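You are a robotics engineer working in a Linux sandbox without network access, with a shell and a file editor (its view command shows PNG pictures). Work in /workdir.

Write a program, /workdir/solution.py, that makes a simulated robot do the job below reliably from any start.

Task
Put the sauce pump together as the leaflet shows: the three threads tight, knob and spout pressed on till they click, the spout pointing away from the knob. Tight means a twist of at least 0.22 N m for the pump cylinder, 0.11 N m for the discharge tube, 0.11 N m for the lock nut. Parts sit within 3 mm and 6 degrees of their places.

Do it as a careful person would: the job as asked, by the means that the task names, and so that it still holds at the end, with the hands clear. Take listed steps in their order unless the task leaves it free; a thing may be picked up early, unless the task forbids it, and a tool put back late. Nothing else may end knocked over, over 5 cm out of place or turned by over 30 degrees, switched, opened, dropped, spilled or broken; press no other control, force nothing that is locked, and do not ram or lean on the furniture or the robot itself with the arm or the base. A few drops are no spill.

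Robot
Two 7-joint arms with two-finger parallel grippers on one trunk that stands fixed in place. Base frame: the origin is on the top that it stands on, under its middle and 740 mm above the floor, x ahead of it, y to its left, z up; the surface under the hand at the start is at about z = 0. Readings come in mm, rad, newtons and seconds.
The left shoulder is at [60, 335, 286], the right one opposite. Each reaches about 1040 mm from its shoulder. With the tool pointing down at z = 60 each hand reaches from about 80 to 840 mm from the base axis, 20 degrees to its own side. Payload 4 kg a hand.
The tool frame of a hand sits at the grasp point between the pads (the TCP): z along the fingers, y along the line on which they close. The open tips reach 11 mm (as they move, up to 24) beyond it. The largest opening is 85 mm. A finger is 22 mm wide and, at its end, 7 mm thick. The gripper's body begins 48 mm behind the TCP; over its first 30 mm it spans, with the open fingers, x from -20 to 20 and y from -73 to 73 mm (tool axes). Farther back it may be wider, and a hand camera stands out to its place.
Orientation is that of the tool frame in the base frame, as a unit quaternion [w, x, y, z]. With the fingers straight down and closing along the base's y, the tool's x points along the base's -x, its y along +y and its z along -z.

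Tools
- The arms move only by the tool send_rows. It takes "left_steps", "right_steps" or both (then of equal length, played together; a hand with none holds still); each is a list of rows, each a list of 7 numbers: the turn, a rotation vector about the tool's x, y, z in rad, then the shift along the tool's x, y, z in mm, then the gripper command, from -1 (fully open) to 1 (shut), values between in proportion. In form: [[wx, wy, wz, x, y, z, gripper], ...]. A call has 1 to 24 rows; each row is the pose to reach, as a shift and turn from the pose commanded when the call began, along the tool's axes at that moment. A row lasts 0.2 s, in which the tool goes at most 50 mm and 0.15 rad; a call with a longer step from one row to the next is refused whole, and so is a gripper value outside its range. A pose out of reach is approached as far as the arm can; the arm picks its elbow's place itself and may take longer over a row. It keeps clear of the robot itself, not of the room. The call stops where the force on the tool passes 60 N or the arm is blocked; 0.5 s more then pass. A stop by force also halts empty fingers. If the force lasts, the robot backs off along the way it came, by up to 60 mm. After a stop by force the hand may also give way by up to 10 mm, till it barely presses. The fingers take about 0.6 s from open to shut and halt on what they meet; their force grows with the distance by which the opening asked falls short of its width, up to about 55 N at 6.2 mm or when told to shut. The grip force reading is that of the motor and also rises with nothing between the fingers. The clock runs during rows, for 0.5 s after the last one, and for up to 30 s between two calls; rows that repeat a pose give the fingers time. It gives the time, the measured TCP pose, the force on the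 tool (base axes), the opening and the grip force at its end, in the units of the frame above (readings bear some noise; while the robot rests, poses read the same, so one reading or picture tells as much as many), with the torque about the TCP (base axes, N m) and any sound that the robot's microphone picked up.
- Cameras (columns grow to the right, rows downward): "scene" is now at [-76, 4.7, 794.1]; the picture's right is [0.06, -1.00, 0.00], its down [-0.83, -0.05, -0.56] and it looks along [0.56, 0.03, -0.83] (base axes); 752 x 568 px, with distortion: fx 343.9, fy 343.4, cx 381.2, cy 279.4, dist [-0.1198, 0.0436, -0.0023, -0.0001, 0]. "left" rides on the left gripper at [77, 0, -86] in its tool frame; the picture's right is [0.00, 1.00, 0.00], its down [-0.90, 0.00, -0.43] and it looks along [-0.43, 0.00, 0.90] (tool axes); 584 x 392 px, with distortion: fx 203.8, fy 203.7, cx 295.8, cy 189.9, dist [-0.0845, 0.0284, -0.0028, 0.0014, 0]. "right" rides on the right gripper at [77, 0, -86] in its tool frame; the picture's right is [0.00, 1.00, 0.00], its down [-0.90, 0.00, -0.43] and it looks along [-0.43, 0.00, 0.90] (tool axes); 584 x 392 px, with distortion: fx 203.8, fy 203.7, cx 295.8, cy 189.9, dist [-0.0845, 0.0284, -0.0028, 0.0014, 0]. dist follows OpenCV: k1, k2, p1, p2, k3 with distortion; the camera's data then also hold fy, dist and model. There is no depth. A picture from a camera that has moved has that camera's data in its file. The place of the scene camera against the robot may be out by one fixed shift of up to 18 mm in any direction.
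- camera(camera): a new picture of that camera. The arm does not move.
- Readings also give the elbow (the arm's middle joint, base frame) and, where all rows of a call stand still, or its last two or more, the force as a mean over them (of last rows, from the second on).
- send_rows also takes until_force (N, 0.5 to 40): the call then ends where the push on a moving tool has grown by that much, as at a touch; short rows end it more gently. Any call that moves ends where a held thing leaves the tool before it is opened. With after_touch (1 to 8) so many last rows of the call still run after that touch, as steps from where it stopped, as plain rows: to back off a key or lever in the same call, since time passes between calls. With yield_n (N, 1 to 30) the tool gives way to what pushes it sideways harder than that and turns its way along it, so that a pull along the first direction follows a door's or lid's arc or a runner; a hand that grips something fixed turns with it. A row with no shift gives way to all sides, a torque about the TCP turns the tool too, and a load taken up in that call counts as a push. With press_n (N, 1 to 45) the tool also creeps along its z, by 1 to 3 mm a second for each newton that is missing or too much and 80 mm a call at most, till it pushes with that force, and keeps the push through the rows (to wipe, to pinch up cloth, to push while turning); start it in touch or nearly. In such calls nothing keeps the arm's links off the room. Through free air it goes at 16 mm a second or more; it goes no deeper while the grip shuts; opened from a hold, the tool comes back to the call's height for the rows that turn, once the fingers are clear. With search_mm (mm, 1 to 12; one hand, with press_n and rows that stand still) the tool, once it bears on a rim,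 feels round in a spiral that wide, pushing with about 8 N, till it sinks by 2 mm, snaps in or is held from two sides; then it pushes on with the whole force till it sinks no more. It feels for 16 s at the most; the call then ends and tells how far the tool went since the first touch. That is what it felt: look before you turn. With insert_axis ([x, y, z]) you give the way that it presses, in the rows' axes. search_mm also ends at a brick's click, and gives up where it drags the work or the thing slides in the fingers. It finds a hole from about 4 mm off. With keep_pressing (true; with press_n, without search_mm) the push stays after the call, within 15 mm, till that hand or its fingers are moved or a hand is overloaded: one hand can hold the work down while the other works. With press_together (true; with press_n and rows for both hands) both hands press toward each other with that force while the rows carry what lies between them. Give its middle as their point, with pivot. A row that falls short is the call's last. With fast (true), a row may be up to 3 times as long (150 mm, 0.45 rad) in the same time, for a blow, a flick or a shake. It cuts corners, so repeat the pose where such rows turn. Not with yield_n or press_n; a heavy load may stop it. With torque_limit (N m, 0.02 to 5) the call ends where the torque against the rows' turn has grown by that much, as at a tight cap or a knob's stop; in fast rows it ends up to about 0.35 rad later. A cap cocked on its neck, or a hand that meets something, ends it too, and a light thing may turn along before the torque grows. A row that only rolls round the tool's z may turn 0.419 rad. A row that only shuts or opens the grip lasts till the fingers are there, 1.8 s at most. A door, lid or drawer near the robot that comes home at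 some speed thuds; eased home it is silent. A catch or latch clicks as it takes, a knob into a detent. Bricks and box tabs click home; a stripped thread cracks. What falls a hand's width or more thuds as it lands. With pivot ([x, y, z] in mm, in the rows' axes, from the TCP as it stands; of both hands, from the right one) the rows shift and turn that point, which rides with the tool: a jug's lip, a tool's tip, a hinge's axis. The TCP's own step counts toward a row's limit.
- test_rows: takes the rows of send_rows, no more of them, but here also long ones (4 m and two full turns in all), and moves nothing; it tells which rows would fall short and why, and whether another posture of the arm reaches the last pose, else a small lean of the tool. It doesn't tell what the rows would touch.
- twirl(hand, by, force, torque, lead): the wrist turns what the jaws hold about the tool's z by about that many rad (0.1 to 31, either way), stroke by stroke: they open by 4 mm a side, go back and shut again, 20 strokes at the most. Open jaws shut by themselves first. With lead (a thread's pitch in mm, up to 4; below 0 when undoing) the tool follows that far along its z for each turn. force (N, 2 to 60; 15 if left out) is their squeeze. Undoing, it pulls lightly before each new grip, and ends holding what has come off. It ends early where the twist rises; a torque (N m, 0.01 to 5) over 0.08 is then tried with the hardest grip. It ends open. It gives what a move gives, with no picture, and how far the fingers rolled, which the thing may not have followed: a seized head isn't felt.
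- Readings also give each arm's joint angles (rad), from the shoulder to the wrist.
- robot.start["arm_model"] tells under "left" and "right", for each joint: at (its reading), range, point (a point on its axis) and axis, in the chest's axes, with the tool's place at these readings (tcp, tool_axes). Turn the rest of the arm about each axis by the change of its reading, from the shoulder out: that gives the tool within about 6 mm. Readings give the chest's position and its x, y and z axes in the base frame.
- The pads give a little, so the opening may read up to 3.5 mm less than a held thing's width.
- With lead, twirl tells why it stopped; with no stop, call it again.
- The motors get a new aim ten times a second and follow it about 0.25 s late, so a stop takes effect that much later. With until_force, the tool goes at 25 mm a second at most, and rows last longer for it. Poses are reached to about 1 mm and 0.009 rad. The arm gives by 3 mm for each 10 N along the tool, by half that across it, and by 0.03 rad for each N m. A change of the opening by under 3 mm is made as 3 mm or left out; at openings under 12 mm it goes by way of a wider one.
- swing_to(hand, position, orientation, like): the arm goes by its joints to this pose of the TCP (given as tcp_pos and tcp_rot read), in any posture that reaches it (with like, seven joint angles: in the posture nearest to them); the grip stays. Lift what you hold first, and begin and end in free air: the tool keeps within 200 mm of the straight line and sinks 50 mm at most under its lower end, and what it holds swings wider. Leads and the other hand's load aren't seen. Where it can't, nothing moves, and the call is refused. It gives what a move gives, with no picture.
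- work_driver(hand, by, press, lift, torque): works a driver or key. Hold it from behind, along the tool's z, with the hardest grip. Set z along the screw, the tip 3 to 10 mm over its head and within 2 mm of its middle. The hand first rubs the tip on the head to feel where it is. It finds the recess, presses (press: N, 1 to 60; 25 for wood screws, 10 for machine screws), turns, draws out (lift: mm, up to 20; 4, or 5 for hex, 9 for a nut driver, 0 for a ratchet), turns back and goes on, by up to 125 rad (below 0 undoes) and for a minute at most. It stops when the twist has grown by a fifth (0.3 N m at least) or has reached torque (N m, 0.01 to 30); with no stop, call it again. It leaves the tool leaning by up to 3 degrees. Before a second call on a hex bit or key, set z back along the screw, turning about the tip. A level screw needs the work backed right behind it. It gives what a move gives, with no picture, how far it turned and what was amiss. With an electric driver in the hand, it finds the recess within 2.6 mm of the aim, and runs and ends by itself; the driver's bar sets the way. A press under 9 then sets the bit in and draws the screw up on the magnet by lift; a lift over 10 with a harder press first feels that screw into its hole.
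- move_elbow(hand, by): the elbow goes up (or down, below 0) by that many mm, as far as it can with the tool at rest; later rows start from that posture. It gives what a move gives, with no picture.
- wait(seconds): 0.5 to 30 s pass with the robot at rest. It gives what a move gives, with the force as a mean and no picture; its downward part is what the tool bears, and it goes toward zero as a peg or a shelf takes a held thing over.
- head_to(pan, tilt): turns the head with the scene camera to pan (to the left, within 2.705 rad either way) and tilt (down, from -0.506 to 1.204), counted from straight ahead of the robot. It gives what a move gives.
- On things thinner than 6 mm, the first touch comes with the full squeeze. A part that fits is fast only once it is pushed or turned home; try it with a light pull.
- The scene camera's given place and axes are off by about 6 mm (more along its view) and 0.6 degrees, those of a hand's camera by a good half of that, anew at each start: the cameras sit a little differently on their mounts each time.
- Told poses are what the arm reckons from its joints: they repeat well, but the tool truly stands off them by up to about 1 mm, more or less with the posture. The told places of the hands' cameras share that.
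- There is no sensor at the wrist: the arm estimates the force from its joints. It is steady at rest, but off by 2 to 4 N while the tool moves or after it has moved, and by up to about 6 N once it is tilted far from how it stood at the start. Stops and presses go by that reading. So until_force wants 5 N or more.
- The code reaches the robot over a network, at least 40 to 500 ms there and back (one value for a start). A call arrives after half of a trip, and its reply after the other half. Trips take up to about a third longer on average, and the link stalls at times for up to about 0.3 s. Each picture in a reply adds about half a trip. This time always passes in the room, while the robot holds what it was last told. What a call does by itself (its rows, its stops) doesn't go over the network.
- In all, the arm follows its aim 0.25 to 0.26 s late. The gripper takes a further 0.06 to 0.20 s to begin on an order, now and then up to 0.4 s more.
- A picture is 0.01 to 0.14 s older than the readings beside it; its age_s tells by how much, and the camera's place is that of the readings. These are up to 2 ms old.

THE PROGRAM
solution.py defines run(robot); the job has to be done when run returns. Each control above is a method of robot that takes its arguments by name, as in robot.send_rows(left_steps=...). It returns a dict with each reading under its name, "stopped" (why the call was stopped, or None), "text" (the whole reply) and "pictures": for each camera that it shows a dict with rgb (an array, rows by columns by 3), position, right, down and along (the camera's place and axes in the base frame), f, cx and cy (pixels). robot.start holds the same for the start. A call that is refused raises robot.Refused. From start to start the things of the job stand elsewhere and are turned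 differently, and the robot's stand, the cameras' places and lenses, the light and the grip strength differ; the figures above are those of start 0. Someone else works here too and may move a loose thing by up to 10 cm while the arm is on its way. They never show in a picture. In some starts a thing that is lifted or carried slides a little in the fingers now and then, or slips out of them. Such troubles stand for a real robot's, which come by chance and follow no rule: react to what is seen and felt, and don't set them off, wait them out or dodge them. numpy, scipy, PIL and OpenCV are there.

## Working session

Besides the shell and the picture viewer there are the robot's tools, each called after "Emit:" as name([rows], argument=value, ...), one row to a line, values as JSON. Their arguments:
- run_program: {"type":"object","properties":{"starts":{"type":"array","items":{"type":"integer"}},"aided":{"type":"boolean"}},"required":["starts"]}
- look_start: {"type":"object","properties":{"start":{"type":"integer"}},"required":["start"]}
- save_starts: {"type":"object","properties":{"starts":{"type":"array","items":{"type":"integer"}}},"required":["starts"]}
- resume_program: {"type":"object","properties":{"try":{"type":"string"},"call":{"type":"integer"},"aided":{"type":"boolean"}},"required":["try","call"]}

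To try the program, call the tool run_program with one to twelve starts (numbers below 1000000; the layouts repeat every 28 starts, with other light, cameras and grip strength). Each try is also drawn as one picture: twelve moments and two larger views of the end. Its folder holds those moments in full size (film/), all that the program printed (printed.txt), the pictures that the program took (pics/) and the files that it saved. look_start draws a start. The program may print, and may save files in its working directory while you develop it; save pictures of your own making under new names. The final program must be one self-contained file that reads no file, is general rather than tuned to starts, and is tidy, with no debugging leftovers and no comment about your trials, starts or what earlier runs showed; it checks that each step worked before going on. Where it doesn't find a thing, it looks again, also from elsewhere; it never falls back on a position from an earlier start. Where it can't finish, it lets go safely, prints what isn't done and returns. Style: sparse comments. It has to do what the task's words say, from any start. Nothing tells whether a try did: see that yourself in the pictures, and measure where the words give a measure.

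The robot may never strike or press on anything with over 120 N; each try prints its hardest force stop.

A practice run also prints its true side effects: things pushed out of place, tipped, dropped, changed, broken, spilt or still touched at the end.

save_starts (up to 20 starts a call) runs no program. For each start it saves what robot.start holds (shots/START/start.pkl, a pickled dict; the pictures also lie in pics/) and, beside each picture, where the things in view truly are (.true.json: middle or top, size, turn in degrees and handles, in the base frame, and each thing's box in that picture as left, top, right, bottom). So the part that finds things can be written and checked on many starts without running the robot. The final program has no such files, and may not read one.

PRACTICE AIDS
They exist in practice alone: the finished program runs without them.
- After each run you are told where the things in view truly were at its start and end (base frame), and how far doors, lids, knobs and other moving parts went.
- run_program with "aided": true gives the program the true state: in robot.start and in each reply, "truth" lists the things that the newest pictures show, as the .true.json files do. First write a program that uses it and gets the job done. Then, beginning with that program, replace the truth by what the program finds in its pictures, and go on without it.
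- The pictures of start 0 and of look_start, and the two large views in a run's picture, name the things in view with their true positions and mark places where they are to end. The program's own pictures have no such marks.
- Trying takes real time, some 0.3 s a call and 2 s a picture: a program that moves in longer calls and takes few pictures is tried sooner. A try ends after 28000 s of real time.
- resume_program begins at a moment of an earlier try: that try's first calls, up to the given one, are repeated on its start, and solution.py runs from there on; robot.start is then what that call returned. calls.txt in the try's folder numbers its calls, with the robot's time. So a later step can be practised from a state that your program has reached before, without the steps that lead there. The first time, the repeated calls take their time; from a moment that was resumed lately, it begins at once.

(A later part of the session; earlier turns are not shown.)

```bash
cd /workdir && ls && wc -l src/*.py exp/dev.py exp/x1.py && cat exp/x1.py && cat exp/dev.py && cat lg.sh
```

```text
build.py
cal.py
dv.py
exp
lg.sh
lib.py
off.py
pics
runs
shots
solution.py
src
start0
t1.py
t2.py
t3.py
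t4.py
t5.py
t6.py
t7.py
t_a.py
t_cal.py
t_p.py
th.py
tr.py
truths.json
up.py
v
    80 src/a_base.py
    76 src/b_kin.py
   111 src/c_collide.py
   223 src/d_arm.py
   112 src/e_shapes.py
   236 src/f_vision.py
   169 src/g_parts.py
   181 src/h_search.py
   197 src/i_bench.py
   241 src/j_handling.py
   268 src/k_steps.py
   149 exp/dev.py
     7 exp/x1.py
  2050 total
def run(robot):
    s,fresh=begin(robot,Assembler); P=s.parts; AIDED[0]='truth' in s.robot.camera(camera='left')
    try:
        if fresh: s.get_bearings(); save(s,'bearings')
        for name,*step in s.steps():
            if P[name].seat is None: s.carry_out(name,*step)
    except Exception: log(traceback.format_exc()); print(traceback.format_exc()[-300:])
import pickle,time,os,glob,json,traceback,functools,sys
np.set_printoptions(suppress=True,precision=2,linewidth=200)
LOG=open('log.txt','a',buffering=1)
CALLS=[0]; THUMBS=[]; BENCH=[None]
def log(*a): print(f"[{BENCH[0].state['clock']:.0f}s c{CALLS[0]}]",*a,file=LOG)
class Spy:
    def __init__(s,r): s.r=r; s.start=r.start; s.Refused=r.Refused
    def __getattr__(s,n):
        f=getattr(s.r,n)
        def g(**k):
            CALLS[0]+=1
            try: r=f(**k)
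            except s.Refused as e: log('REFUSED',n,e); raise
            if n!='camera':
                extra=[l for l in r['text'].splitlines() if not re.match(r'(clock|left_|right_|chest|head|left joints|right joints)',l) and l.strip()]
                extra=[l for l in extra if 'as was asked' not in l and 'amount asked' not in l]
                if extra or n not in('send_rows','move_elbow'): log('  >',n,{a:b for a,b in k.items() if 'steps' not in a and a not in('position','orientation','like')},' | '.join(extra).replace('the commanded pose','').replace(' is now the measured one','')[:300].split('now lies')[0])
            return r
        return g
def thumb(view,items,c,text,half=45,solids=()):
    x,y=np.clip(np.int32(view.project(np.array(c,float))),0,[583,391]); x0,y0=x-half,y-half; sc=240/(2*half)
    im=cv2.copyMakeBorder(view.rgb[...,::-1],300,300,300,300,0)[y0+300:y0+300+2*half,x0+300:x0+300+2*half]
    im=cv2.resize(im,(240,240),interpolation=cv2.INTER_CUBIC)
    for k,(shape,T) in enumerate(items):
        p,_,_=shape.edges(apply(inverse(T),view.eye)); p=apply(T,p)
        for uv in view.project(p[view.sees(p,solids)]) if len(p) else ():
            cv2.circle(im,tuple(np.int32(((uv-(x0,y0)+.5)*sc-.5)*8)),7,((0,255,0),(255,0,255),(255,255,0))[k%3],-1,cv2.LINE_AA,3)
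    text=f'{len(THUMBS)} {text}'
    cv2.putText(im,text,(2,13),0,.45,(0,0,0),3); cv2.putText(im,text,(2,13),0,.45,(255,255,255),1)
    os.makedirs('th',exist_ok=True); cv2.imwrite(f'th/{len(THUMBS):03d}.jpg',im); THUMBS.append(text); return len(THUMBS)-1
def half_for(view,part,T): return int(np.clip(1.15*part.size*204/norm(view.eye-apply(T,part.middle))+12,35,150))
def inB(T,p=(0,0,0)): return apply(inverse(BENCH[0].board)@T,p).round(1)
def tilt(T): return round(float(np.degrees(np.arccos(np.clip(T[2,2],-1,1)))),1)
def after(cls,name):
    def deco(h):
        f=getattr(cls,name)
        @functools.wraps(f)
        def g(s,*a,**k):
            t=time.process_time()
            try: r=f(s,*a,**k)
            except (Trouble,Dropped) as e: log('  !',name,e); raise
            h(s,r,time.process_time()-t,*a,**k); return r
        setattr(cls,name,g)
    return deco
@after(Bench,'search')
def _(s,r,t,views,*a): log(f'search {t:.1f}s',len(views),'views; missing',[p.name for p in s.loose() if p.T is None])
@after(Bench,'get_bearings')
def _(s,r,t):
    log(f'bearings {t:.1f}s',s.board[:3,3],[(a.correction[:3,3]) for a in s.arms.values()])
    log('  ',' | '.join(f'{p.name} {inB(p.T,p.middle).round().astype(int)} t{tilt(p.T):.0f}' for p in s.parts.values() if p.T is not None))
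@after(Bench,'recheck')
def _(s,r,t,*a):
    if r: log('GONE',[apply(inverse(s.board),c).round() for c in r],[p.name for p in s.loose() if p.T is None])
@after(Handler,'next_move')
def _(s,r,t,part,seat):
    (arm,way,T,end),final=r; G=T@way[0]; E=end@way[0]
    log(f'plan {part.name} {t:.1f}s',arm.name,'final' if final else f'to {inB(end)} t{tilt(end)}','w',way[1],'pitch',round(180-tilt(way[0])),'tool tilt',round(180-tilt(G)),'->',round(180-tilt(E)),'from',inB(T,part.middle),'t',tilt(T))
@after(Handler,'examine')
def _(s,r,t,part,views):
    k=[thumb(v,[(part.shape,part.T)],part.centre,part.name,half_for(v,part,part.T)) for v in views]
    log(f'examine {part.name} {t:.1f}s',r,inB(part.T,part.middle),'t',tilt(part.T),'like %.2f'%settle_on(part,part.T,views,s.things(part),1.,s.board)[1],'th',k)
@after(Handler,'take')
def _(s,r,t,arm,part,way):
    if r: log('taken',part.name,'width %.1f/%.1f now %.1f'%(arm.gripped,way[1],arm.width),'grip',s.state[arm.name+'_gripper_force'])
_mh=Handler.measure_held
def mh(s,arm,views,*a):
    h=arm.held; r=_mh(s,arm,views,*a); p=arm.part; v=views[-1].in_hand()
    k=thumb(v,[(p.shape,arm.held)],apply(arm.held,p.middle),'held '+p.name,half_for(v,p,arm.held))
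    log('held',p.name,'%.2f'%r,'d',apply(arm.held,p.middle)-apply(h,p.middle),np.degrees(rotvec(arm.held[:3,:3]@h[:3,:3].T)).round(1),'end',arm.held[:3,3],'th',k); return r
Handler.measure_held=mh
import types
_m=sys.modules['solmod']=types.ModuleType('solmod')
for _c in (Arm,Part,Ball,Seal,Plate,Spout,Solid,Shape,Kinematics,View): _c.__module__='solmod'; setattr(_m,_c.__name__,_c)
def save(s,tag):
    d={k:v for k,v in s.__dict__.items() if k!='robot'}; r=s.robot; d['state']={k:v for k,v in s.state.items() if k!='pictures'}
    for a in s.arms.values(): a.robot=a.rig=None
    pickle.dump((d,CALLS[0],s.state['clock']),open(f'ck_{CALLS[0]}.pkl','wb'))
    for a in s.arms.values(): a.robot,a.rig=r,s
    log('=== checkpoint',tag)
VIEWS=[]
_pic=Arm.picture
def pic(arm):
    v=_pic(arm); os.makedirs('vw',exist_ok=True); d={k:x for k,x in v.__dict__.items() if k not in('arm','rgb')}; d['png']=cv2.imencode('.png',v.rgb)[1]; d['hand']=arm.name
    pickle.dump(d,open(f'vw/{CALLS[0]}.pkl','wb')); return v
Arm.picture=pic
def begin(robot,cls):
    r=Spy(robot)
    if 'arm_model' in robot.start and robot.start['clock']==0:
        s=BENCH[0]=cls(r); return s,True
    st=os.getcwd().split('start')[-1]; C=[]
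    for f in sorted(glob.glob(f'/workdir/runs/*_start{st}/ck_*.pkl'))[::-1][:60]:
        try: d,c,clock=pickle.load(open(f,'rb'))
        except Exception: continue
        C.append((abs(clock-robot.start['clock'])+sum(norm(np.subtract(d['state'][h+'_tcp_pos'],robot.start[h+'_tcp_pos'])) for h in HANDS),f))
    d,c,clock=pickle.load(open(min(C)[1],'rb')); print('checkpoint',min(C))
    s=BENCH[0]=cls.__new__(cls); s.__dict__.update(d); s.robot=r; s.state=robot.start; CALLS[0]=c
    for a in s.arms.values(): a.robot,a.rig=r,s
    for p in kit():
        q=s.parts[p.name]; q.__class__=p.__class__; q.__dict__.update({k:v for k,v in p.__dict__.items() if k not in('T','seat')})
    return s,False
def truth(s,cam,*names):
    T=s.robot.camera(camera=cam).get('truth') or []
    return [(t['name'][-8:],apply(inverse(s.board),t['centre']).round(1).tolist(),t['yaw'],t['tilt'],t['foot_top_z']) for t in T if t['name'] in names]
TW=[]
_send=Arm.send
def send(arm,goals,**o):
    r=_send(arm,goals,**o)
    if 'press_n' in o and len(goals)==1: TW.append(round(float(arm.reading('torque')[2]),2)); TW.append(f'w{arm.width}') if len(TW)%7==0 else 0
    elif 'press_n' in o: log('   press rows',len(goals),'z %.1f yaw %.0f'%(arm.T[2,3],np.degrees(np.arctan2(arm.T[1,0],arm.T[0,0]))),'F',arm.force,'M',arm.reading('torque'),'w',arm.width,'STOP' if r else '')
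    return r
Arm.send=send
TN={'white ball':'large valve ball','blue ball':'small valve ball','seal':'cylinder seal','cylinder':'pump cylinder','first collar':'gauging collar','second collar':'gauging collar','spring':'return spring','washer':'spring washer','knob':'pump knob','spout':'pump spout'}
AIDED=[False]
def tr(s,arm,*parts): return truth(s,arm.name,*[TN.get(n,n) for n in parts]) if AIDED[0] else ''
def st(s,arm,tag='',*more):
    log(tag,'tcp',inB(arm.T),'yaw %.1f t%.1f'%(np.degrees(np.arctan2(arm.T[1,0],arm.T[0,0])),180-tilt(arm.T)),'F',arm.force,'w',arm.width,*more)
@after(Assembler,'sight_pump')
def _(s,r,t,V):
    shape=sum((q.shape.moved(q.seat) for q in s.mounted()),Shape()); top=apply(s.body.T,(0,0,max(q.seat[2,3]+q.height for q in s.mounted())*.7))
    log(f'pump {t:.1f}s',round(r,2),inB(s.body.T),np.degrees(rotvec((inverse(s.board)@s.body.T)[:3,:3]))[2].round(1),[thumb(v,[(shape,s.body.T)],top,'pump',90) for v in V])
@after(Assembler,'sight_mouth')
def _(s,r,t,v,u,mouth):
    near=s.pump().around(np.array([u,0,mouth]),30.); log('mouth off (tool)',v.tool[:3,:3].T@r,[thumb(v,[(near,shifted(s.body.T,r))],apply(s.body.T,(u,0,mouth)),'mouth',40)])
_mv=Arm.move
def mv(arm,*g,**o):
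    r=_mv(arm,*g,**o)
    if (o.get('until_force')==5.5 or o.get('until_force')==7.0 and (r or o['shift']==3)) and arm.part: log('   down: end',apply(inverse(arm.rig.body.T),(arm.T@arm.held)[:3,3]).round(1),'F',arm.force,'STOP' if r else '',tr(arm.rig,arm,arm.part.name))
    if o.get('shift')==1.0: log('   push z %.1f'%arm.T[2,3],'F',arm.force,'w',arm.width,tr(arm.rig,arm,'knob','spout') if int(arm.force[2])%2 else '')
    return r
Arm.move=mv
@after(Assembler,'holds_fast')
def _(s,r,t,arm): log('   fast',r,np.array(s.pulled))
@after(Assembler,'insert')
def _(s,r,t,arm,*a): pass
@after(Assembler,'screw')
def _(s,r,t,arm,*a): log('   twists',*TW,tr(s,arm,arm.part.name,'pump body','bridge plate')); TW.clear()
_ga=Assembler.grip_anew
def ga(s,arm,*a):
    if TW: log('   twists',*TW,tr(s,arm,arm.part.name,'pump body','bridge plate')); TW.clear()
    return _ga(s,arm,*a)
Assembler.grip_anew=ga
@after(Assembler,'inspect')
def _(s,r,t,arm,part):
    (like,dz,ti,T),V=r; log(f'inspect {part.name} like {like:.2f} dz {dz:.1f} tint {ti:.2f} t',tilt(T),[thumb(v,[(part.shape,T)],apply(T,part.middle),'is '+part.name,half_for(v,part,T)) for v in V])
@after(Assembler,'release')
def _(s,r,t,arm,*a): s.last=arm.name
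@after(Assembler,'carry_out')
def _(s,r,t,name,*a):
    log(tr(s,s.arms[s.last],name,'pump body',*(['bridge plate','plunger'] if name in('lock nut','guide bush','spout') else []))); save(s,name)
#!/bin/bash
cat runs/*$1/log.txt | sed -E 's/\.0([],) ])/\1/g; s/ +/ /g; s/np.float64//g' | cut -c1-${2:-230}
```

```bash
cd /workdir && cat src/k_steps.py
```

```text
TURN = 2 * np.pi
BOSS_TOP, CYLINDER_TOP, TUBE_TOP, ROD_TOP = 38.0, 116.0, 161.0, 218.5
NUDGES = 0.6 * np.array([(0, 0, 0), (0, 0, 0), (1, 0, 0), (-1, 0, 0), (0, 0, 0), (0, 1, 0), (0, -1, 0), (-2, 0, 0),
                         (2, 0, 0), (1, 1, 0), (-1, -1, 0), (1, -1, 0), (-1, 1, 0), (-3, 0, 0), (3, 0, 0)])


def rolls(T, angle, step):
    return [T @ roll(a) for a in np.linspace(0, angle, int(abs(angle) / step) + 2)[1:]]


class Assembler(Handler):
    def mounted(self):
        return [part for part in self.parts.values() if part.seat is not None]

    def pump(self):
        return sum((part.shape.moved(part.seat) for part in self.mounted()), Shape())

    def place_pump(self, T):
        for part in self.mounted():
            part.T = T @ part.seat

    def clutter(self):
        return [solid for part in self.loose() if part.T is not None for solid in part.solids()]

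    def sight_pump(self, views):
        shape = self.pump()
        level = shifted(self.body.T, UP * (self.board[2, 3] - self.body.T[2, 3]))
        starts = [level] + [level @ motion(np.r_[0, 0, 0, 0, 0, turn], u * EX)
                            for turn in (-0.1, -0.22, -0.34, 0.12) for u in (BIG_PORT, SMALL_PORT)]
        T, _ = max((fit(shape, T, views, freedom((4, 4, 0), (0, 0, 0.05)), self.clutter(), tries=200) for T in starts),
                   key=lambda f: f[1])
        T, support = fit(shape, T, views, freedom((1, 1, 0), (0, 0, 0.01)), self.clutter())
        self.place_pump(T)
        return support

    def hover(self, arm, seat, mouth, turned):
        """Pictures of the held part and the mouth that it is to enter; the last one is taken as the hand will stand."""
        part, T = arm.part, self.body.T @ seat
        tool, rise = self.tool_for(arm, T), UP * (mouth - seat[2, 3])
        aside = -EX * (np.hypot(*part.skin[:, :2].T).max() + 8) if part.round else 52 * EY
        views = self.study(arm, shifted(tool, rise + 18 * UP), T[:3, 3] + rise, [shifted(tool, rise)], aside, turned)
        if not views:
            raise Trouble(f"the {arm.name} hand can't get at the pump")
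        self.check_grip(arm)
        return views

    def sight_mouth(self, view, u, mouth):
        """How far the mouth seems off its place in this view. The held part is seen with the same errors."""
        near = self.pump().around(np.array([u, 0, mouth]), 30.0)
        T, support = fit(near, self.body.T, [view], freedom((1.2, 1.2, 0)), self.clutter())
        return (T[:3, 3] - self.body.T[:3, 3]) * (support > 0.3)

    def probe(self, arm, entry, depth):
        """Lowers the held part gently from just over the entry pose. Gives how far it got below that."""
        stopped = arm.move(arm.aimed_at(shifted(entry, 2.0 * UP)), shift=2.5, until_force=7.0)
        if not stopped:
            arm.settle(shifted(entry, 2.0 * UP), 0.25, 4)
            stopped = arm.move(shifted(arm.aim, -UP * (min(depth, 4.0) + 3.5)), shift=1.2, until_force=5.5)
        if not stopped and depth > 4:
            arm.move(shifted(arm.aim, -UP * (depth - 4)), shift=3.0, until_force=7.0)
        return entry[2, 3] - arm.T[2, 3]

    def insert(self, arm, seat, mouth, depth, went_in=None):
        """Lowers the held part till its end is `depth` past the mouth, or till it stops well inside."""
        touched = False
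        for attempt, nudge in enumerate(NUDGES):
            views = self.hover(arm, seat, mouth, attempt % 5 == 0)
            self.measure_held(arm, views, touched)
            if attempt % 5 == 0:
                self.sight_pump(views)
            tool = self.tool_for(arm, self.body.T @ seat)
            off = self.sight_mouth(views[-1], seat[0, 3], mouth) + tool[:3, :3] @ nudge
            entry = shifted(tool, UP * (mouth - seat[2, 3]) + off * (1, 1, 0))
            arm.move(shifted(entry, 14 * UP), shift=15.0)
            sunk = self.probe(arm, entry, depth)
            if went_in(arm) if went_in else sunk > min(depth - 1.5, 3.5):
                return sunk
            if not touched and sunk < 2.0:
                arm.held, touched = shifted(arm.held, arm.T[2, :3] * sunk), True
            arm.move(shifted(arm.T, UP * (max(sunk, 0) + 20)), shift=8.0)
        raise Trouble(f"the {arm.part.name} would not go into its place")

    def turning_room(self, arm, solids):
        """How far the open hand can roll back and forth."""
        angles = np.arange(0, 6.5, 0.1)
        spheres, room = hand_spheres(min(FULLY_OPEN, arm.gripped + 9)), []
        for sign in (-1, 1):
            path = np.array([arm.T @ roll(sign * a) for a in angles])
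            q, reached = arm.track(path)
            blocked = ~reached
            for space, least in ((clearance(carried(spheres, path), solids), 4.0), (clearance(arm.links(q), solids), 25.0),
                                 (100 * arm.kin.margin(q), 25.0)):
                blocked |= space < min(least, space[0] - 0.5)
            room.append(angles[max(np.argmax(np.r_[blocked, True]) - 1, 0)])
        return room

    def holds_fast(self, arm):
        """Tries the held part with a light pull."""
        arm.move(shifted(arm.T, UP))
        rest, height, force = arm.aim, arm.T[2, 3], arm.force[2]
        arm.move(shifted(rest, 4 * UP), shift=1.5)
        pull = (force - arm.force[2] + 2.5 * (height + 4 - arm.T[2, 3])) / 2
        self.pulled = (force, arm.force[2], arm.T[2, 3] - height, pull)
        arm.move(shifted(rest, -UP), shift=1.5)
        return pull > 2.5

    def grip_anew(self, arm, place, solids):
        """Opens, rolls back and grips again. Gives the angle that the hand can turn from there."""
        arm.grip(arm.gripped + 9)
        arm.aim = arm.T
        upright = pose(place, axes_from(-UP, arm.T[:3, 0]))
        arm.move(shifted(upright, 3 * UP))
        arm.lift_elbow(40.0)
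        back, forth = self.turning_room(arm, solids)
        back = min(back, max(0.0, 5.9 - forth), 3.2)
        arm.send(rolls(arm.aim, -back, 0.4))
        arm.move(arm.aimed_at(upright @ roll(-back)))
        arm.settle(upright @ roll(-back), 0.6, 2)
        arm.grip(0.0)
        if arm.width < arm.gripped - 3:
            raise Dropped(f"the {arm.part.name} is gone from between the fingers")
        return back + forth

    def screw(self, arm, pitch, turns, needed):
        """Turns the held part down its thread, stroke by stroke, pressing the pump onto the board, till it is tight."""
        others, turned, idle = self.solids(), 0.0, []
        top = np.r_[(arm.T @ arm.held)[:2, 3], arm.T[2, 3] + 1]
        room = self.turning_room(arm, others)[1]
        for _ in range(45):
            start, left, tight = arm.T, (turns - turned) * TURN, False
            if left > 0.5:
                arm.send(rolls(arm.aim, min(room - 0.1, left - 0.3, 5.9), 0.25), torque_limit=0.35, press_n=14.0, keep_pressing=True)
                idle.append(arm.reading("torque")[2])
            else:
                twists = []
                for _ in range(min(int(room / 0.045) - 2, 30)):
                    arm.send(rolls(arm.aim, 0.045, 0.1), press_n=15.0, keep_pressing=True)
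                    twists.append(arm.reading("torque")[2] - np.median(idle))
                    tight = len(twists) > 1 and np.mean(twists[-2:]) > needed + 0.12
                    if tight:
                        break
            turned += ((rotvec((inverse(start) @ arm.T)[:3, :3])[2] + 0.1) % TURN - 0.1) / TURN
            arm.move(shifted(arm.aim, UP * max(0.0, arm.force[2]) / 2.8))
            if tight:
                return
            if turned > turns + 1.5:
                break
            room = self.grip_anew(arm, top - UP * pitch * min(turned, turns), others)
        raise Trouble(f"the {arm.part.name} did not come tight")

    def pick(self, part, u, z):
        """Fetches the part. Gives the arm and the seat on the pump, spun to suit that hand."""
        arm, seat = self.fetch(part, self.body.T @ pose((u, 0, z)))
        return arm, pose((u, 0, z), self.body.T[:3, :3].T @ seat[:3, :3])

    def release(self, arm, u, z):
        part = arm.part
        self.let_go(arm)
        part.seat = pose((u, 0, z))
        self.place_pump(self.body.T)
        self.inspect(arm, part)

    def inspect(self, arm, part):
        """Looks at a part on the pump. Gives how far it is over its seat, and its likeness."""
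        top = apply(part.T, UP * part.height)
        views = self.study(arm, pose(top + 45 * UP, axes_from(-UP, arm.T[:3, 0])), top, aside=-25 * EX)
        seat, part.seat, part.T = part.seat, None, None
        self.sight_pump(views)
        others, found = self.things(part), []
        for rise in (0.0, 4.0, 9.0):
            T, support = fit(part.shape, shifted(self.body.T @ seat, rise * UP), views, freedom((0.6, 0.6, 1.5), (0.02, 0.02, 0.02)),
                             others, layer=part.layer, tries=150)
            found.append((support / part.usual - 0.01 * rise, T[2, 3] - (self.body.T @ seat)[2, 3], tint(part, T, views, others), T))
        part.seat = seat
        self.place_pump(self.body.T)
        return max(found, key=lambda f: f[0]), views

    def drop_in(self, part, u, z, mouth, low=None):
        arm, seat = self.pick(part, u, low or z)
        self.insert(arm, seat, mouth, mouth - seat[2, 3] - 1.5 * bool(low))
        self.release(arm, u, z)

    def seat_bush(self, part, u, z):
        """Takes the bush down the rod and steers its narrow end into the plate's hole."""
        arm, seat = self.pick(part, u, z + 3)
        self.insert(arm, seat, ROD_TOP, ROD_TOP - z - 15)
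        plate, view = self.parts["bridge plate"], arm.picture()
        T, _ = fit(plate.shape, plate.T, [view], freedom((1, 1, 0), (0, 0, 0.015)), self.things(plate))
        hole = apply(T, (u, 0, plate.height))
        for nudge in NUDGES[1:]:
            entry = self.tool_for(arm, pose(hole + 1.5 * T[:3, :3] @ nudge, (self.body.T @ seat)[:3, :3]))
            if self.probe(arm, entry, 2.0) > 1.8:
                break
            arm.move(shifted(arm.T, 3 * UP))
        self.release(arm, u, z)

    def screw_on(self, part, u, z, mouth, pitch, turns, needed):
        start = z + pitch * turns
        arm, seat = self.pick(part, u, start)
        self.insert(arm, seat, mouth, mouth - start + 1, self.holds_fast if mouth - start < 4 else None)
        self.screw(arm, pitch, turns, needed)
        self.release(arm, u, z)

    def push(self, arm, lowest, limit):
        """Pushes down by small steps till something clicks, or to the height or the force given. Tells whether it clicked."""
        self.heard.clear()
        while arm.T[2, 3] > lowest and arm.force[2] < limit and not any("click" in sound for sound in self.heard):
            if arm.move(shifted(arm.aim, -2.0 * UP), shift=1.0):
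                break
        arm.move(shifted(arm.aim, UP * max(0.0, arm.force[2]) / 2.8), shift=4.0)
        return any("click" in sound for sound in self.heard)

    def press_on(self, part, u, z, mouth):
        arm, seat = self.pick(part, u, z)
        self.insert(arm, seat, mouth, mouth - z, lambda a: (a.T @ a.held)[2, 3] < mouth - 1.5)
        clicked = self.push(arm, self.tool_for(arm, self.body.T @ seat)[2, 3] - 3, 22.0)
        self.release(arm, u, z)
        if not clicked:
            self.press_home(arm, part)

    def press_home(self, arm, part):
        opening, height = (0.0, part.height) if part.round else (12.5, 24.0)
        arm.grip(opening if part.round else 30.0)
        tips = apply(part.T, UP * height)
        tools = np.array([pose(tips + UP * finger_reach(opening), self.body.T[:3, :3] @ rot(UP * turn) @ TOOL_DOWN)
                          for turn in (SPINS if part.round else (0, np.pi))])
        tool = tools[np.argmin(arm.effort(tools, self.solids()))]
        arm.travel(shifted(tool, 45 * UP), self.solids(), [tool])
        arm.move(arm.aimed_at(shifted(tool, 20 * UP)))
        arm.settle(shifted(tool, 20 * UP))
        arm.grip(opening)
        arm.move(shifted(arm.aim, -22 * UP), shift=2.0, until_force=7.0)
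        self.push(arm, tool[2, 3] - 4, 50.0)
        arm.grip(30.0)
        arm.move(shifted(arm.aim, 45 * UP))
        self.inspect(arm, part)

    def steps(self):
        return [("white ball", self.drop_in, BIG_PORT, 26.0, BOSS_TOP, 35.5),
                ("blue ball", self.drop_in, SMALL_PORT, 26.0, BOSS_TOP, 35.5),
                ("seal", self.drop_in, BIG_PORT, 26.0, BOSS_TOP, 31.5),
                ("cylinder", self.screw_on, BIG_PORT, 31.0, BOSS_TOP, 2.0, 3, 0.22),
                ("discharge tube", self.screw_on, SMALL_PORT, 26.0, BOSS_TOP, 1.5, 4, 0.11),
                ("plunger", self.drop_in, BIG_PORT, 50.0, CYLINDER_TOP),
                ("bridge plate", self.drop_in, 0.0, 116.0, ROD_TOP),
                ("lock nut", self.screw_on, SMALL_PORT, 121.0, TUBE_TOP, 1.5, 6, 0.11),
                ("guide bush", self.seat_bush, BIG_PORT, 116.0),
                ("first collar", self.drop_in, BIG_PORT, 131.0, ROD_TOP, 153.0),
                ("second collar", self.drop_in, BIG_PORT, 141.0, ROD_TOP, 153.0),
                ("spring", self.drop_in, BIG_PORT, 151.0, ROD_TOP, 153.0),
                ("washer", self.drop_in, BIG_PORT, 201.0, ROD_TOP, 204.0),
                ("knob", self.press_on, BIG_PORT, 206.5, ROD_TOP),
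                ("spout", self.press_on, SMALL_PORT, 143.0, TUBE_TOP)]

    def carry_out(self, name, step, *where):
        part = self.parts[name]
        for attempt in range(3):
            try:
                for arm in self.arms.values():
                    if arm.part:
                        self.set_aside(arm)
                return step(part, *where)
            except Dropped as trouble:
                print(trouble)
                self.look_for_dropped(next(arm for arm in self.arms.values() if arm.part))
            except Trouble as trouble:
                print(trouble)
        raise Trouble(f"the {name} could not be mounted")
```

Emit:
run_program(starts=[0,2,3,5], aided=true)

```text
start 0: the program ran to its end; ended at 1089 s after 855 calls; force stops 0; side effects: sp cylinder is still touched; picture: runs/044_start0/film.png
truly, at the start (base frame, mm): large valve ball middle [496.0, 169.0, 20.0], turned 116.0 degrees; small valve ball middle [296.0, -35.0, 7.0], turned -10.0 degrees; cylinder seal middle [651.0, -28.0, 23.0], turned 135.0 degrees; plunger middle [651.0, -170.0, 96.0], turned -152.0 degrees; bridge plate middle [435.0, 230.0, 24.0], turned 135.0 degrees; guide bush middle [648.0, 74.0, 20.0], turned 135.0 degrees; gauging collar middle [752.0, -108.0, 22.0], turned 135.0 degrees; gauging collar middle [706.0, -154.0, 22.0], turned 135.0 degrees; return spring middle [538.0, -167.0, 37.0], turned 110.0 degrees; spring washer middle [516.0, 106.0, 24.0], turned 135.0 degrees; pump cylinder middle [588.0, -62.0, 33.0], turned -71.0 degrees; discharge tube middle [624.0, -96.0, 25.0], turned -75.0 degrees; lock nut middle [332.0, 60.0, 18.0], turned -134.0 degrees; pump knob middle [347.0, 165.0, 28.0], turned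 -57.0 degrees; pump spout middle [243.0, 91.0, 20.0], turned 24.0 degrees; sauce pump leaflet middle [354.0, -260.0, 133.0], turned 131.0 degrees
truly, at the end (base frame, mm): large valve ball middle [464.0, -55.0, 34.0], turned -28.0 degrees; small valve ball middle [430.0, -5.0, 33.0], turned 113.0 degrees; cylinder seal middle [464.0, -56.0, 29.0], turned -136.0 degrees; plunger middle [651.0, -170.0, 96.0], turned -152.0 degrees; bridge plate middle [435.0, 230.0, 24.0], turned 135.0 degrees; guide bush middle [648.0, 74.0, 20.0], turned 135.0 degrees; gauging collar middle [752.0, -108.0, 22.0], turned 135.0 degrees; gauging collar middle [706.0, -154.0, 22.0], turned 135.0 degrees; return spring middle [538.0, -167.0, 37.0], turned 110.0 degrees; spring washer middle [516.0, 106.0, 24.0], turned 135.0 degrees; pump cylinder middle [465.0, -50.0, 100.0], turned -117.0 degrees; discharge tube middle [624.0, -96.0, 25.0], turned -75.0 degrees; lock nut middle [332.0, 59.0, 18.0], turned -134.0 degrees; pump knob middle [347.0, 165.0, 28.0], turned -57.0 degrees; pump spout middle [243.0, 91.0, 20.0], turned 23.0 degrees; pump body middle [451.0, -36.0, 25.0], turned 123.0 degrees
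the cylinder would not go into its place
the cylinder would not go into its place
the cylinder would not go into its place
e,*step)
                             ~~~~~~~~~~~^^^^^^^^^^^^
  File "solution.py", line 1956, in g
    try: r=f(s,*a,**k)
           ~^^^^^^^^^^
  File "solution.py", line 1914, in carry_out
    raise Trouble(f"the {name} could not be mounted")
<run_path>.Trouble: the cylinder could not be mounted

start 2: the program ran to its end; ended at 1138 s after 838 calls; force stops 0; side effects: sp cylinder is still touched; picture: runs/044_start2/film.png
truly, at the start (base frame, mm): large valve ball middle [736.0, -27.0, 20.0], turned 143.0 degrees; small valve ball middle [543.0, 24.0, 19.0], turned -35.0 degrees; cylinder seal middle [686.0, -63.0, 23.0], turned 135.0 degrees; plunger middle [698.0, -222.0, 96.0], turned -24.0 degrees; bridge plate middle [470.0, 195.0, 24.0], turned 135.0 degrees; guide bush middle [511.0, -128.0, 20.0], turned 60.0 degrees; gauging collar middle [787.0, -143.0, 22.0], turned 135.0 degrees; gauging collar middle [741.0, -189.0, 22.0], turned 135.0 degrees; return spring middle [602.0, 77.0, 37.0], turned 137.0 degrees; spring washer middle [552.0, 71.0, 24.0], turned 135.0 degrees; pump cylinder middle [626.0, -135.0, 33.0], turned -157.0 degrees; discharge tube middle [379.0, -93.0, 13.0], turned 24.0 degrees; lock nut middle [634.0, 33.0, 18.0], turned 141.0 degrees; pump knob middle [394.0, 139.0, 28.0], turned 116.0 degrees; pump spout middle [548.0, 150.0, 21.0], turned 46.0 degrees; sauce pump leaflet middle [310.0, -211.0, 133.0], turned 141.0 degrees
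truly, at the end (base frame, mm): large valve ball middle [514.0, -58.0, 34.0], turned -118.0 degrees; small valve ball middle [462.0, -23.0, 33.0], turned 83.0 degrees; cylinder seal middle [513.0, -57.0, 29.0], turned 176.0 degrees; plunger middle [698.0, -222.0, 96.0], turned -24.0 degrees; bridge plate middle [470.0, 195.0, 24.0], turned 135.0 degrees; guide bush middle [511.0, -127.0, 20.0], turned 60.0 degrees; gauging collar middle [787.0, -143.0, 22.0], turned 135.0 degrees; gauging collar middle [741.0, -189.0, 22.0], turned 135.0 degrees; return spring middle [602.0, 77.0, 37.0], turned 137.0 degrees; spring washer middle [551.0, 72.0, 24.0], turned 135.0 degrees; pump cylinder middle [513.0, -55.0, 100.0], turned -54.0 degrees; discharge tube middle [379.0, -93.0, 13.0], turned 24.0 degrees; lock nut middle [633.0, 33.0, 18.0], turned 141.0 degrees; pump knob middle [394.0, 140.0, 28.0], turned 116.0 degrees; pump spout middle [548.0, 150.0, 21.0], turned 46.0 degrees; pump body middle [493.0, -45.0, 25.0], turned 146.0 degrees
the cylinder would not go into its place
the cylinder would not go into its place
the cylinder would not go into its place
e,*step)
                             ~~~~~~~~~~~^^^^^^^^^^^^
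  File "solution.py", line 1956, in g
    try: r=f(s,*a,**k)
           ~^^^^^^^^^^
  File "solution.py", line 1914, in carry_out
    raise Trouble(f"the {name} could not be mounted")
<run_path>.Trouble: the cylinder could not be mounted

start 3: the program ran to its end; ended at 1242 s after 842 calls; force stops 0; side effects: sp cylinder is still touched; picture: runs/044_start3/film.png
truly, at the start (base frame, mm): large valve ball middle [354.0, 148.0, 20.0], turned -157.0 degrees; small valve ball middle [474.0, -95.0, 19.0], turned -147.0 degrees; cylinder seal middle [651.0, -28.0, 23.0], turned 135.0 degrees; plunger middle [768.0, -51.0, 96.0], turned -170.0 degrees; bridge plate middle [435.0, 230.0, 24.0], turned 135.0 degrees; guide bush middle [603.0, 50.0, 20.0], turned 78.0 degrees; gauging collar middle [752.0, -108.0, 22.0], turned 135.0 degrees; gauging collar middle [706.0, -154.0, 22.0], turned 135.0 degrees; return spring middle [534.0, 138.0, 37.0], turned 49.0 degrees; spring washer middle [516.0, 106.0, 24.0], turned 135.0 degrees; pump cylinder middle [585.0, -82.0, 33.0], turned 157.0 degrees; discharge tube middle [514.0, -193.0, 18.0], turned -165.0 degrees; lock nut middle [466.0, 118.0, 18.0], turned 46.0 degrees; pump knob middle [379.0, -18.0, 28.0], turned -53.0 degrees; pump spout middle [537.0, 73.0, 23.0], turned 43.0 degrees; sauce pump leaflet middle [305.0, -219.0, 133.0], turned 129.0 degrees
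truly, at the end (base frame, mm): large valve ball middle [520.0, -68.0, 34.0], turned -154.0 degrees; small valve ball middle [478.0, -22.0, 33.0], turned -95.0 degrees; cylinder seal middle [520.0, -69.0, 29.0], turned -156.0 degrees; plunger middle [768.0, -51.0, 96.0], turned -170.0 degrees; bridge plate middle [435.0, 230.0, 24.0], turned 135.0 degrees; guide bush middle [603.0, 50.0, 20.0], turned 79.0 degrees; gauging collar middle [752.0, -108.0, 22.0], turned 135.0 degrees; gauging collar middle [706.0, -154.0, 22.0], turned 135.0 degrees; return spring middle [534.0, 138.0, 37.0], turned 49.0 degrees; spring washer middle [516.0, 106.0, 24.0], turned 135.0 degrees; pump cylinder middle [516.0, -65.0, 101.0], turned -159.0 degrees; discharge tube middle [514.0, -193.0, 18.0], turned -165.0 degrees; lock nut middle [466.0, 118.0, 18.0], turned 46.0 degrees; pump knob middle [379.0, -19.0, 28.0], turned -53.0 degrees; pump spout middle [537.0, 72.0, 23.0], turned 43.0 degrees; pump body middle [503.0, -51.0, 25.0], turned 132.0 degrees
the cylinder would not go into its place
the cylinder would not go into its place
the cylinder would not go into its place
e,*step)
                             ~~~~~~~~~~~^^^^^^^^^^^^
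  File "solution.py", line 1956, in g
    try: r=f(s,*a,**k)
           ~^^^^^^^^^^
  File "solution.py", line 1914, in carry_out
    raise Trouble(f"the {name} could not be mounted")
<run_path>.Trouble: the cylinder could not be mounted

start 5: the program ran to its end; ended at 1039 s after 848 calls; force stops 0; side effects: sp cylinder is still touched; picture: runs/044_start5/film.png
truly, at the start (base frame, mm): large valve ball middle [624.0, 62.0, 20.0], turned -106.0 degrees; small valve ball middle [581.0, -10.0, 19.0], turned -102.0 degrees; cylinder seal middle [651.0, -28.0, 23.0], turned 135.0 degrees; plunger middle [598.0, 106.0, 96.0], turned -83.0 degrees; bridge plate middle [435.0, 230.0, 24.0], turned 135.0 degrees; guide bush middle [537.0, 174.0, 20.0], turned -161.0 degrees; gauging collar middle [752.0, -108.0, 22.0], turned 135.0 degrees; gauging collar middle [706.0, -154.0, 22.0], turned 135.0 degrees; return spring middle [444.0, -142.0, 8.0], turned 149.0 degrees; spring washer middle [516.0, 106.0, 24.0], turned 135.0 degrees; pump cylinder middle [554.0, -66.0, 33.0], turned 139.0 degrees; discharge tube middle [370.0, 137.0, 25.0], turned 118.0 degrees; lock nut middle [346.0, 21.0, 18.0], turned -26.0 degrees; pump knob middle [323.0, 84.0, 28.0], turned -54.0 degrees; pump spout middle [286.0, 181.0, 20.0], turned -72.0 degrees; sauce pump leaflet middle [275.0, -158.0, 133.0], turned 131.0 degrees
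truly, at the end (base frame, mm): large valve ball middle [531.0, -38.0, 34.0], turned -64.0 degrees; small valve ball middle [483.0, 2.0, 33.0], turned 25.0 degrees; cylinder seal middle [531.0, -38.0, 29.0], turned 132.0 degrees; plunger middle [598.0, 106.0, 96.0], turned -83.0 degrees; bridge plate middle [435.0, 230.0, 24.0], turned 135.0 degrees; guide bush middle [537.0, 174.0, 20.0], turned -161.0 degrees; gauging collar middle [706.0, -154.0, 22.0], turned 135.0 degrees; return spring middle [444.0, -142.0, 8.0], turned 149.0 degrees; spring washer middle [516.0, 106.0, 24.0], turned 135.0 degrees; pump cylinder middle [530.0, -40.0, 100.0], turned -120.0 degrees; discharge tube middle [370.0, 137.0, 25.0], turned 118.0 degrees; lock nut middle [346.0, 21.0, 18.0], turned -26.0 degrees; pump knob middle [323.0, 84.0, 28.0], turned -54.0 degrees; pump spout middle [286.0, 181.0, 20.0], turned -71.0 degrees; pump body middle [513.0, -23.0, 25.0], turned 141.0 degrees; pump drying board middle [516.0, 22.0, 13.0], turned 135.0 degrees
the cylinder would not go into its place
the cylinder would not go into its place
the cylinder would not go into its place
e,*step)
                             ~~~~~~~~~~~^^^^^^^^^^^^
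  File "solution.py", line 1956, in g
    try: r=f(s,*a,**k)
           ~^^^^^^^^^^
  File "solution.py", line 1914, in carry_out
    raise Trouble(f"the {name} could not be mounted")
<run_path>.Trouble: the cylinder could not be mounted
```

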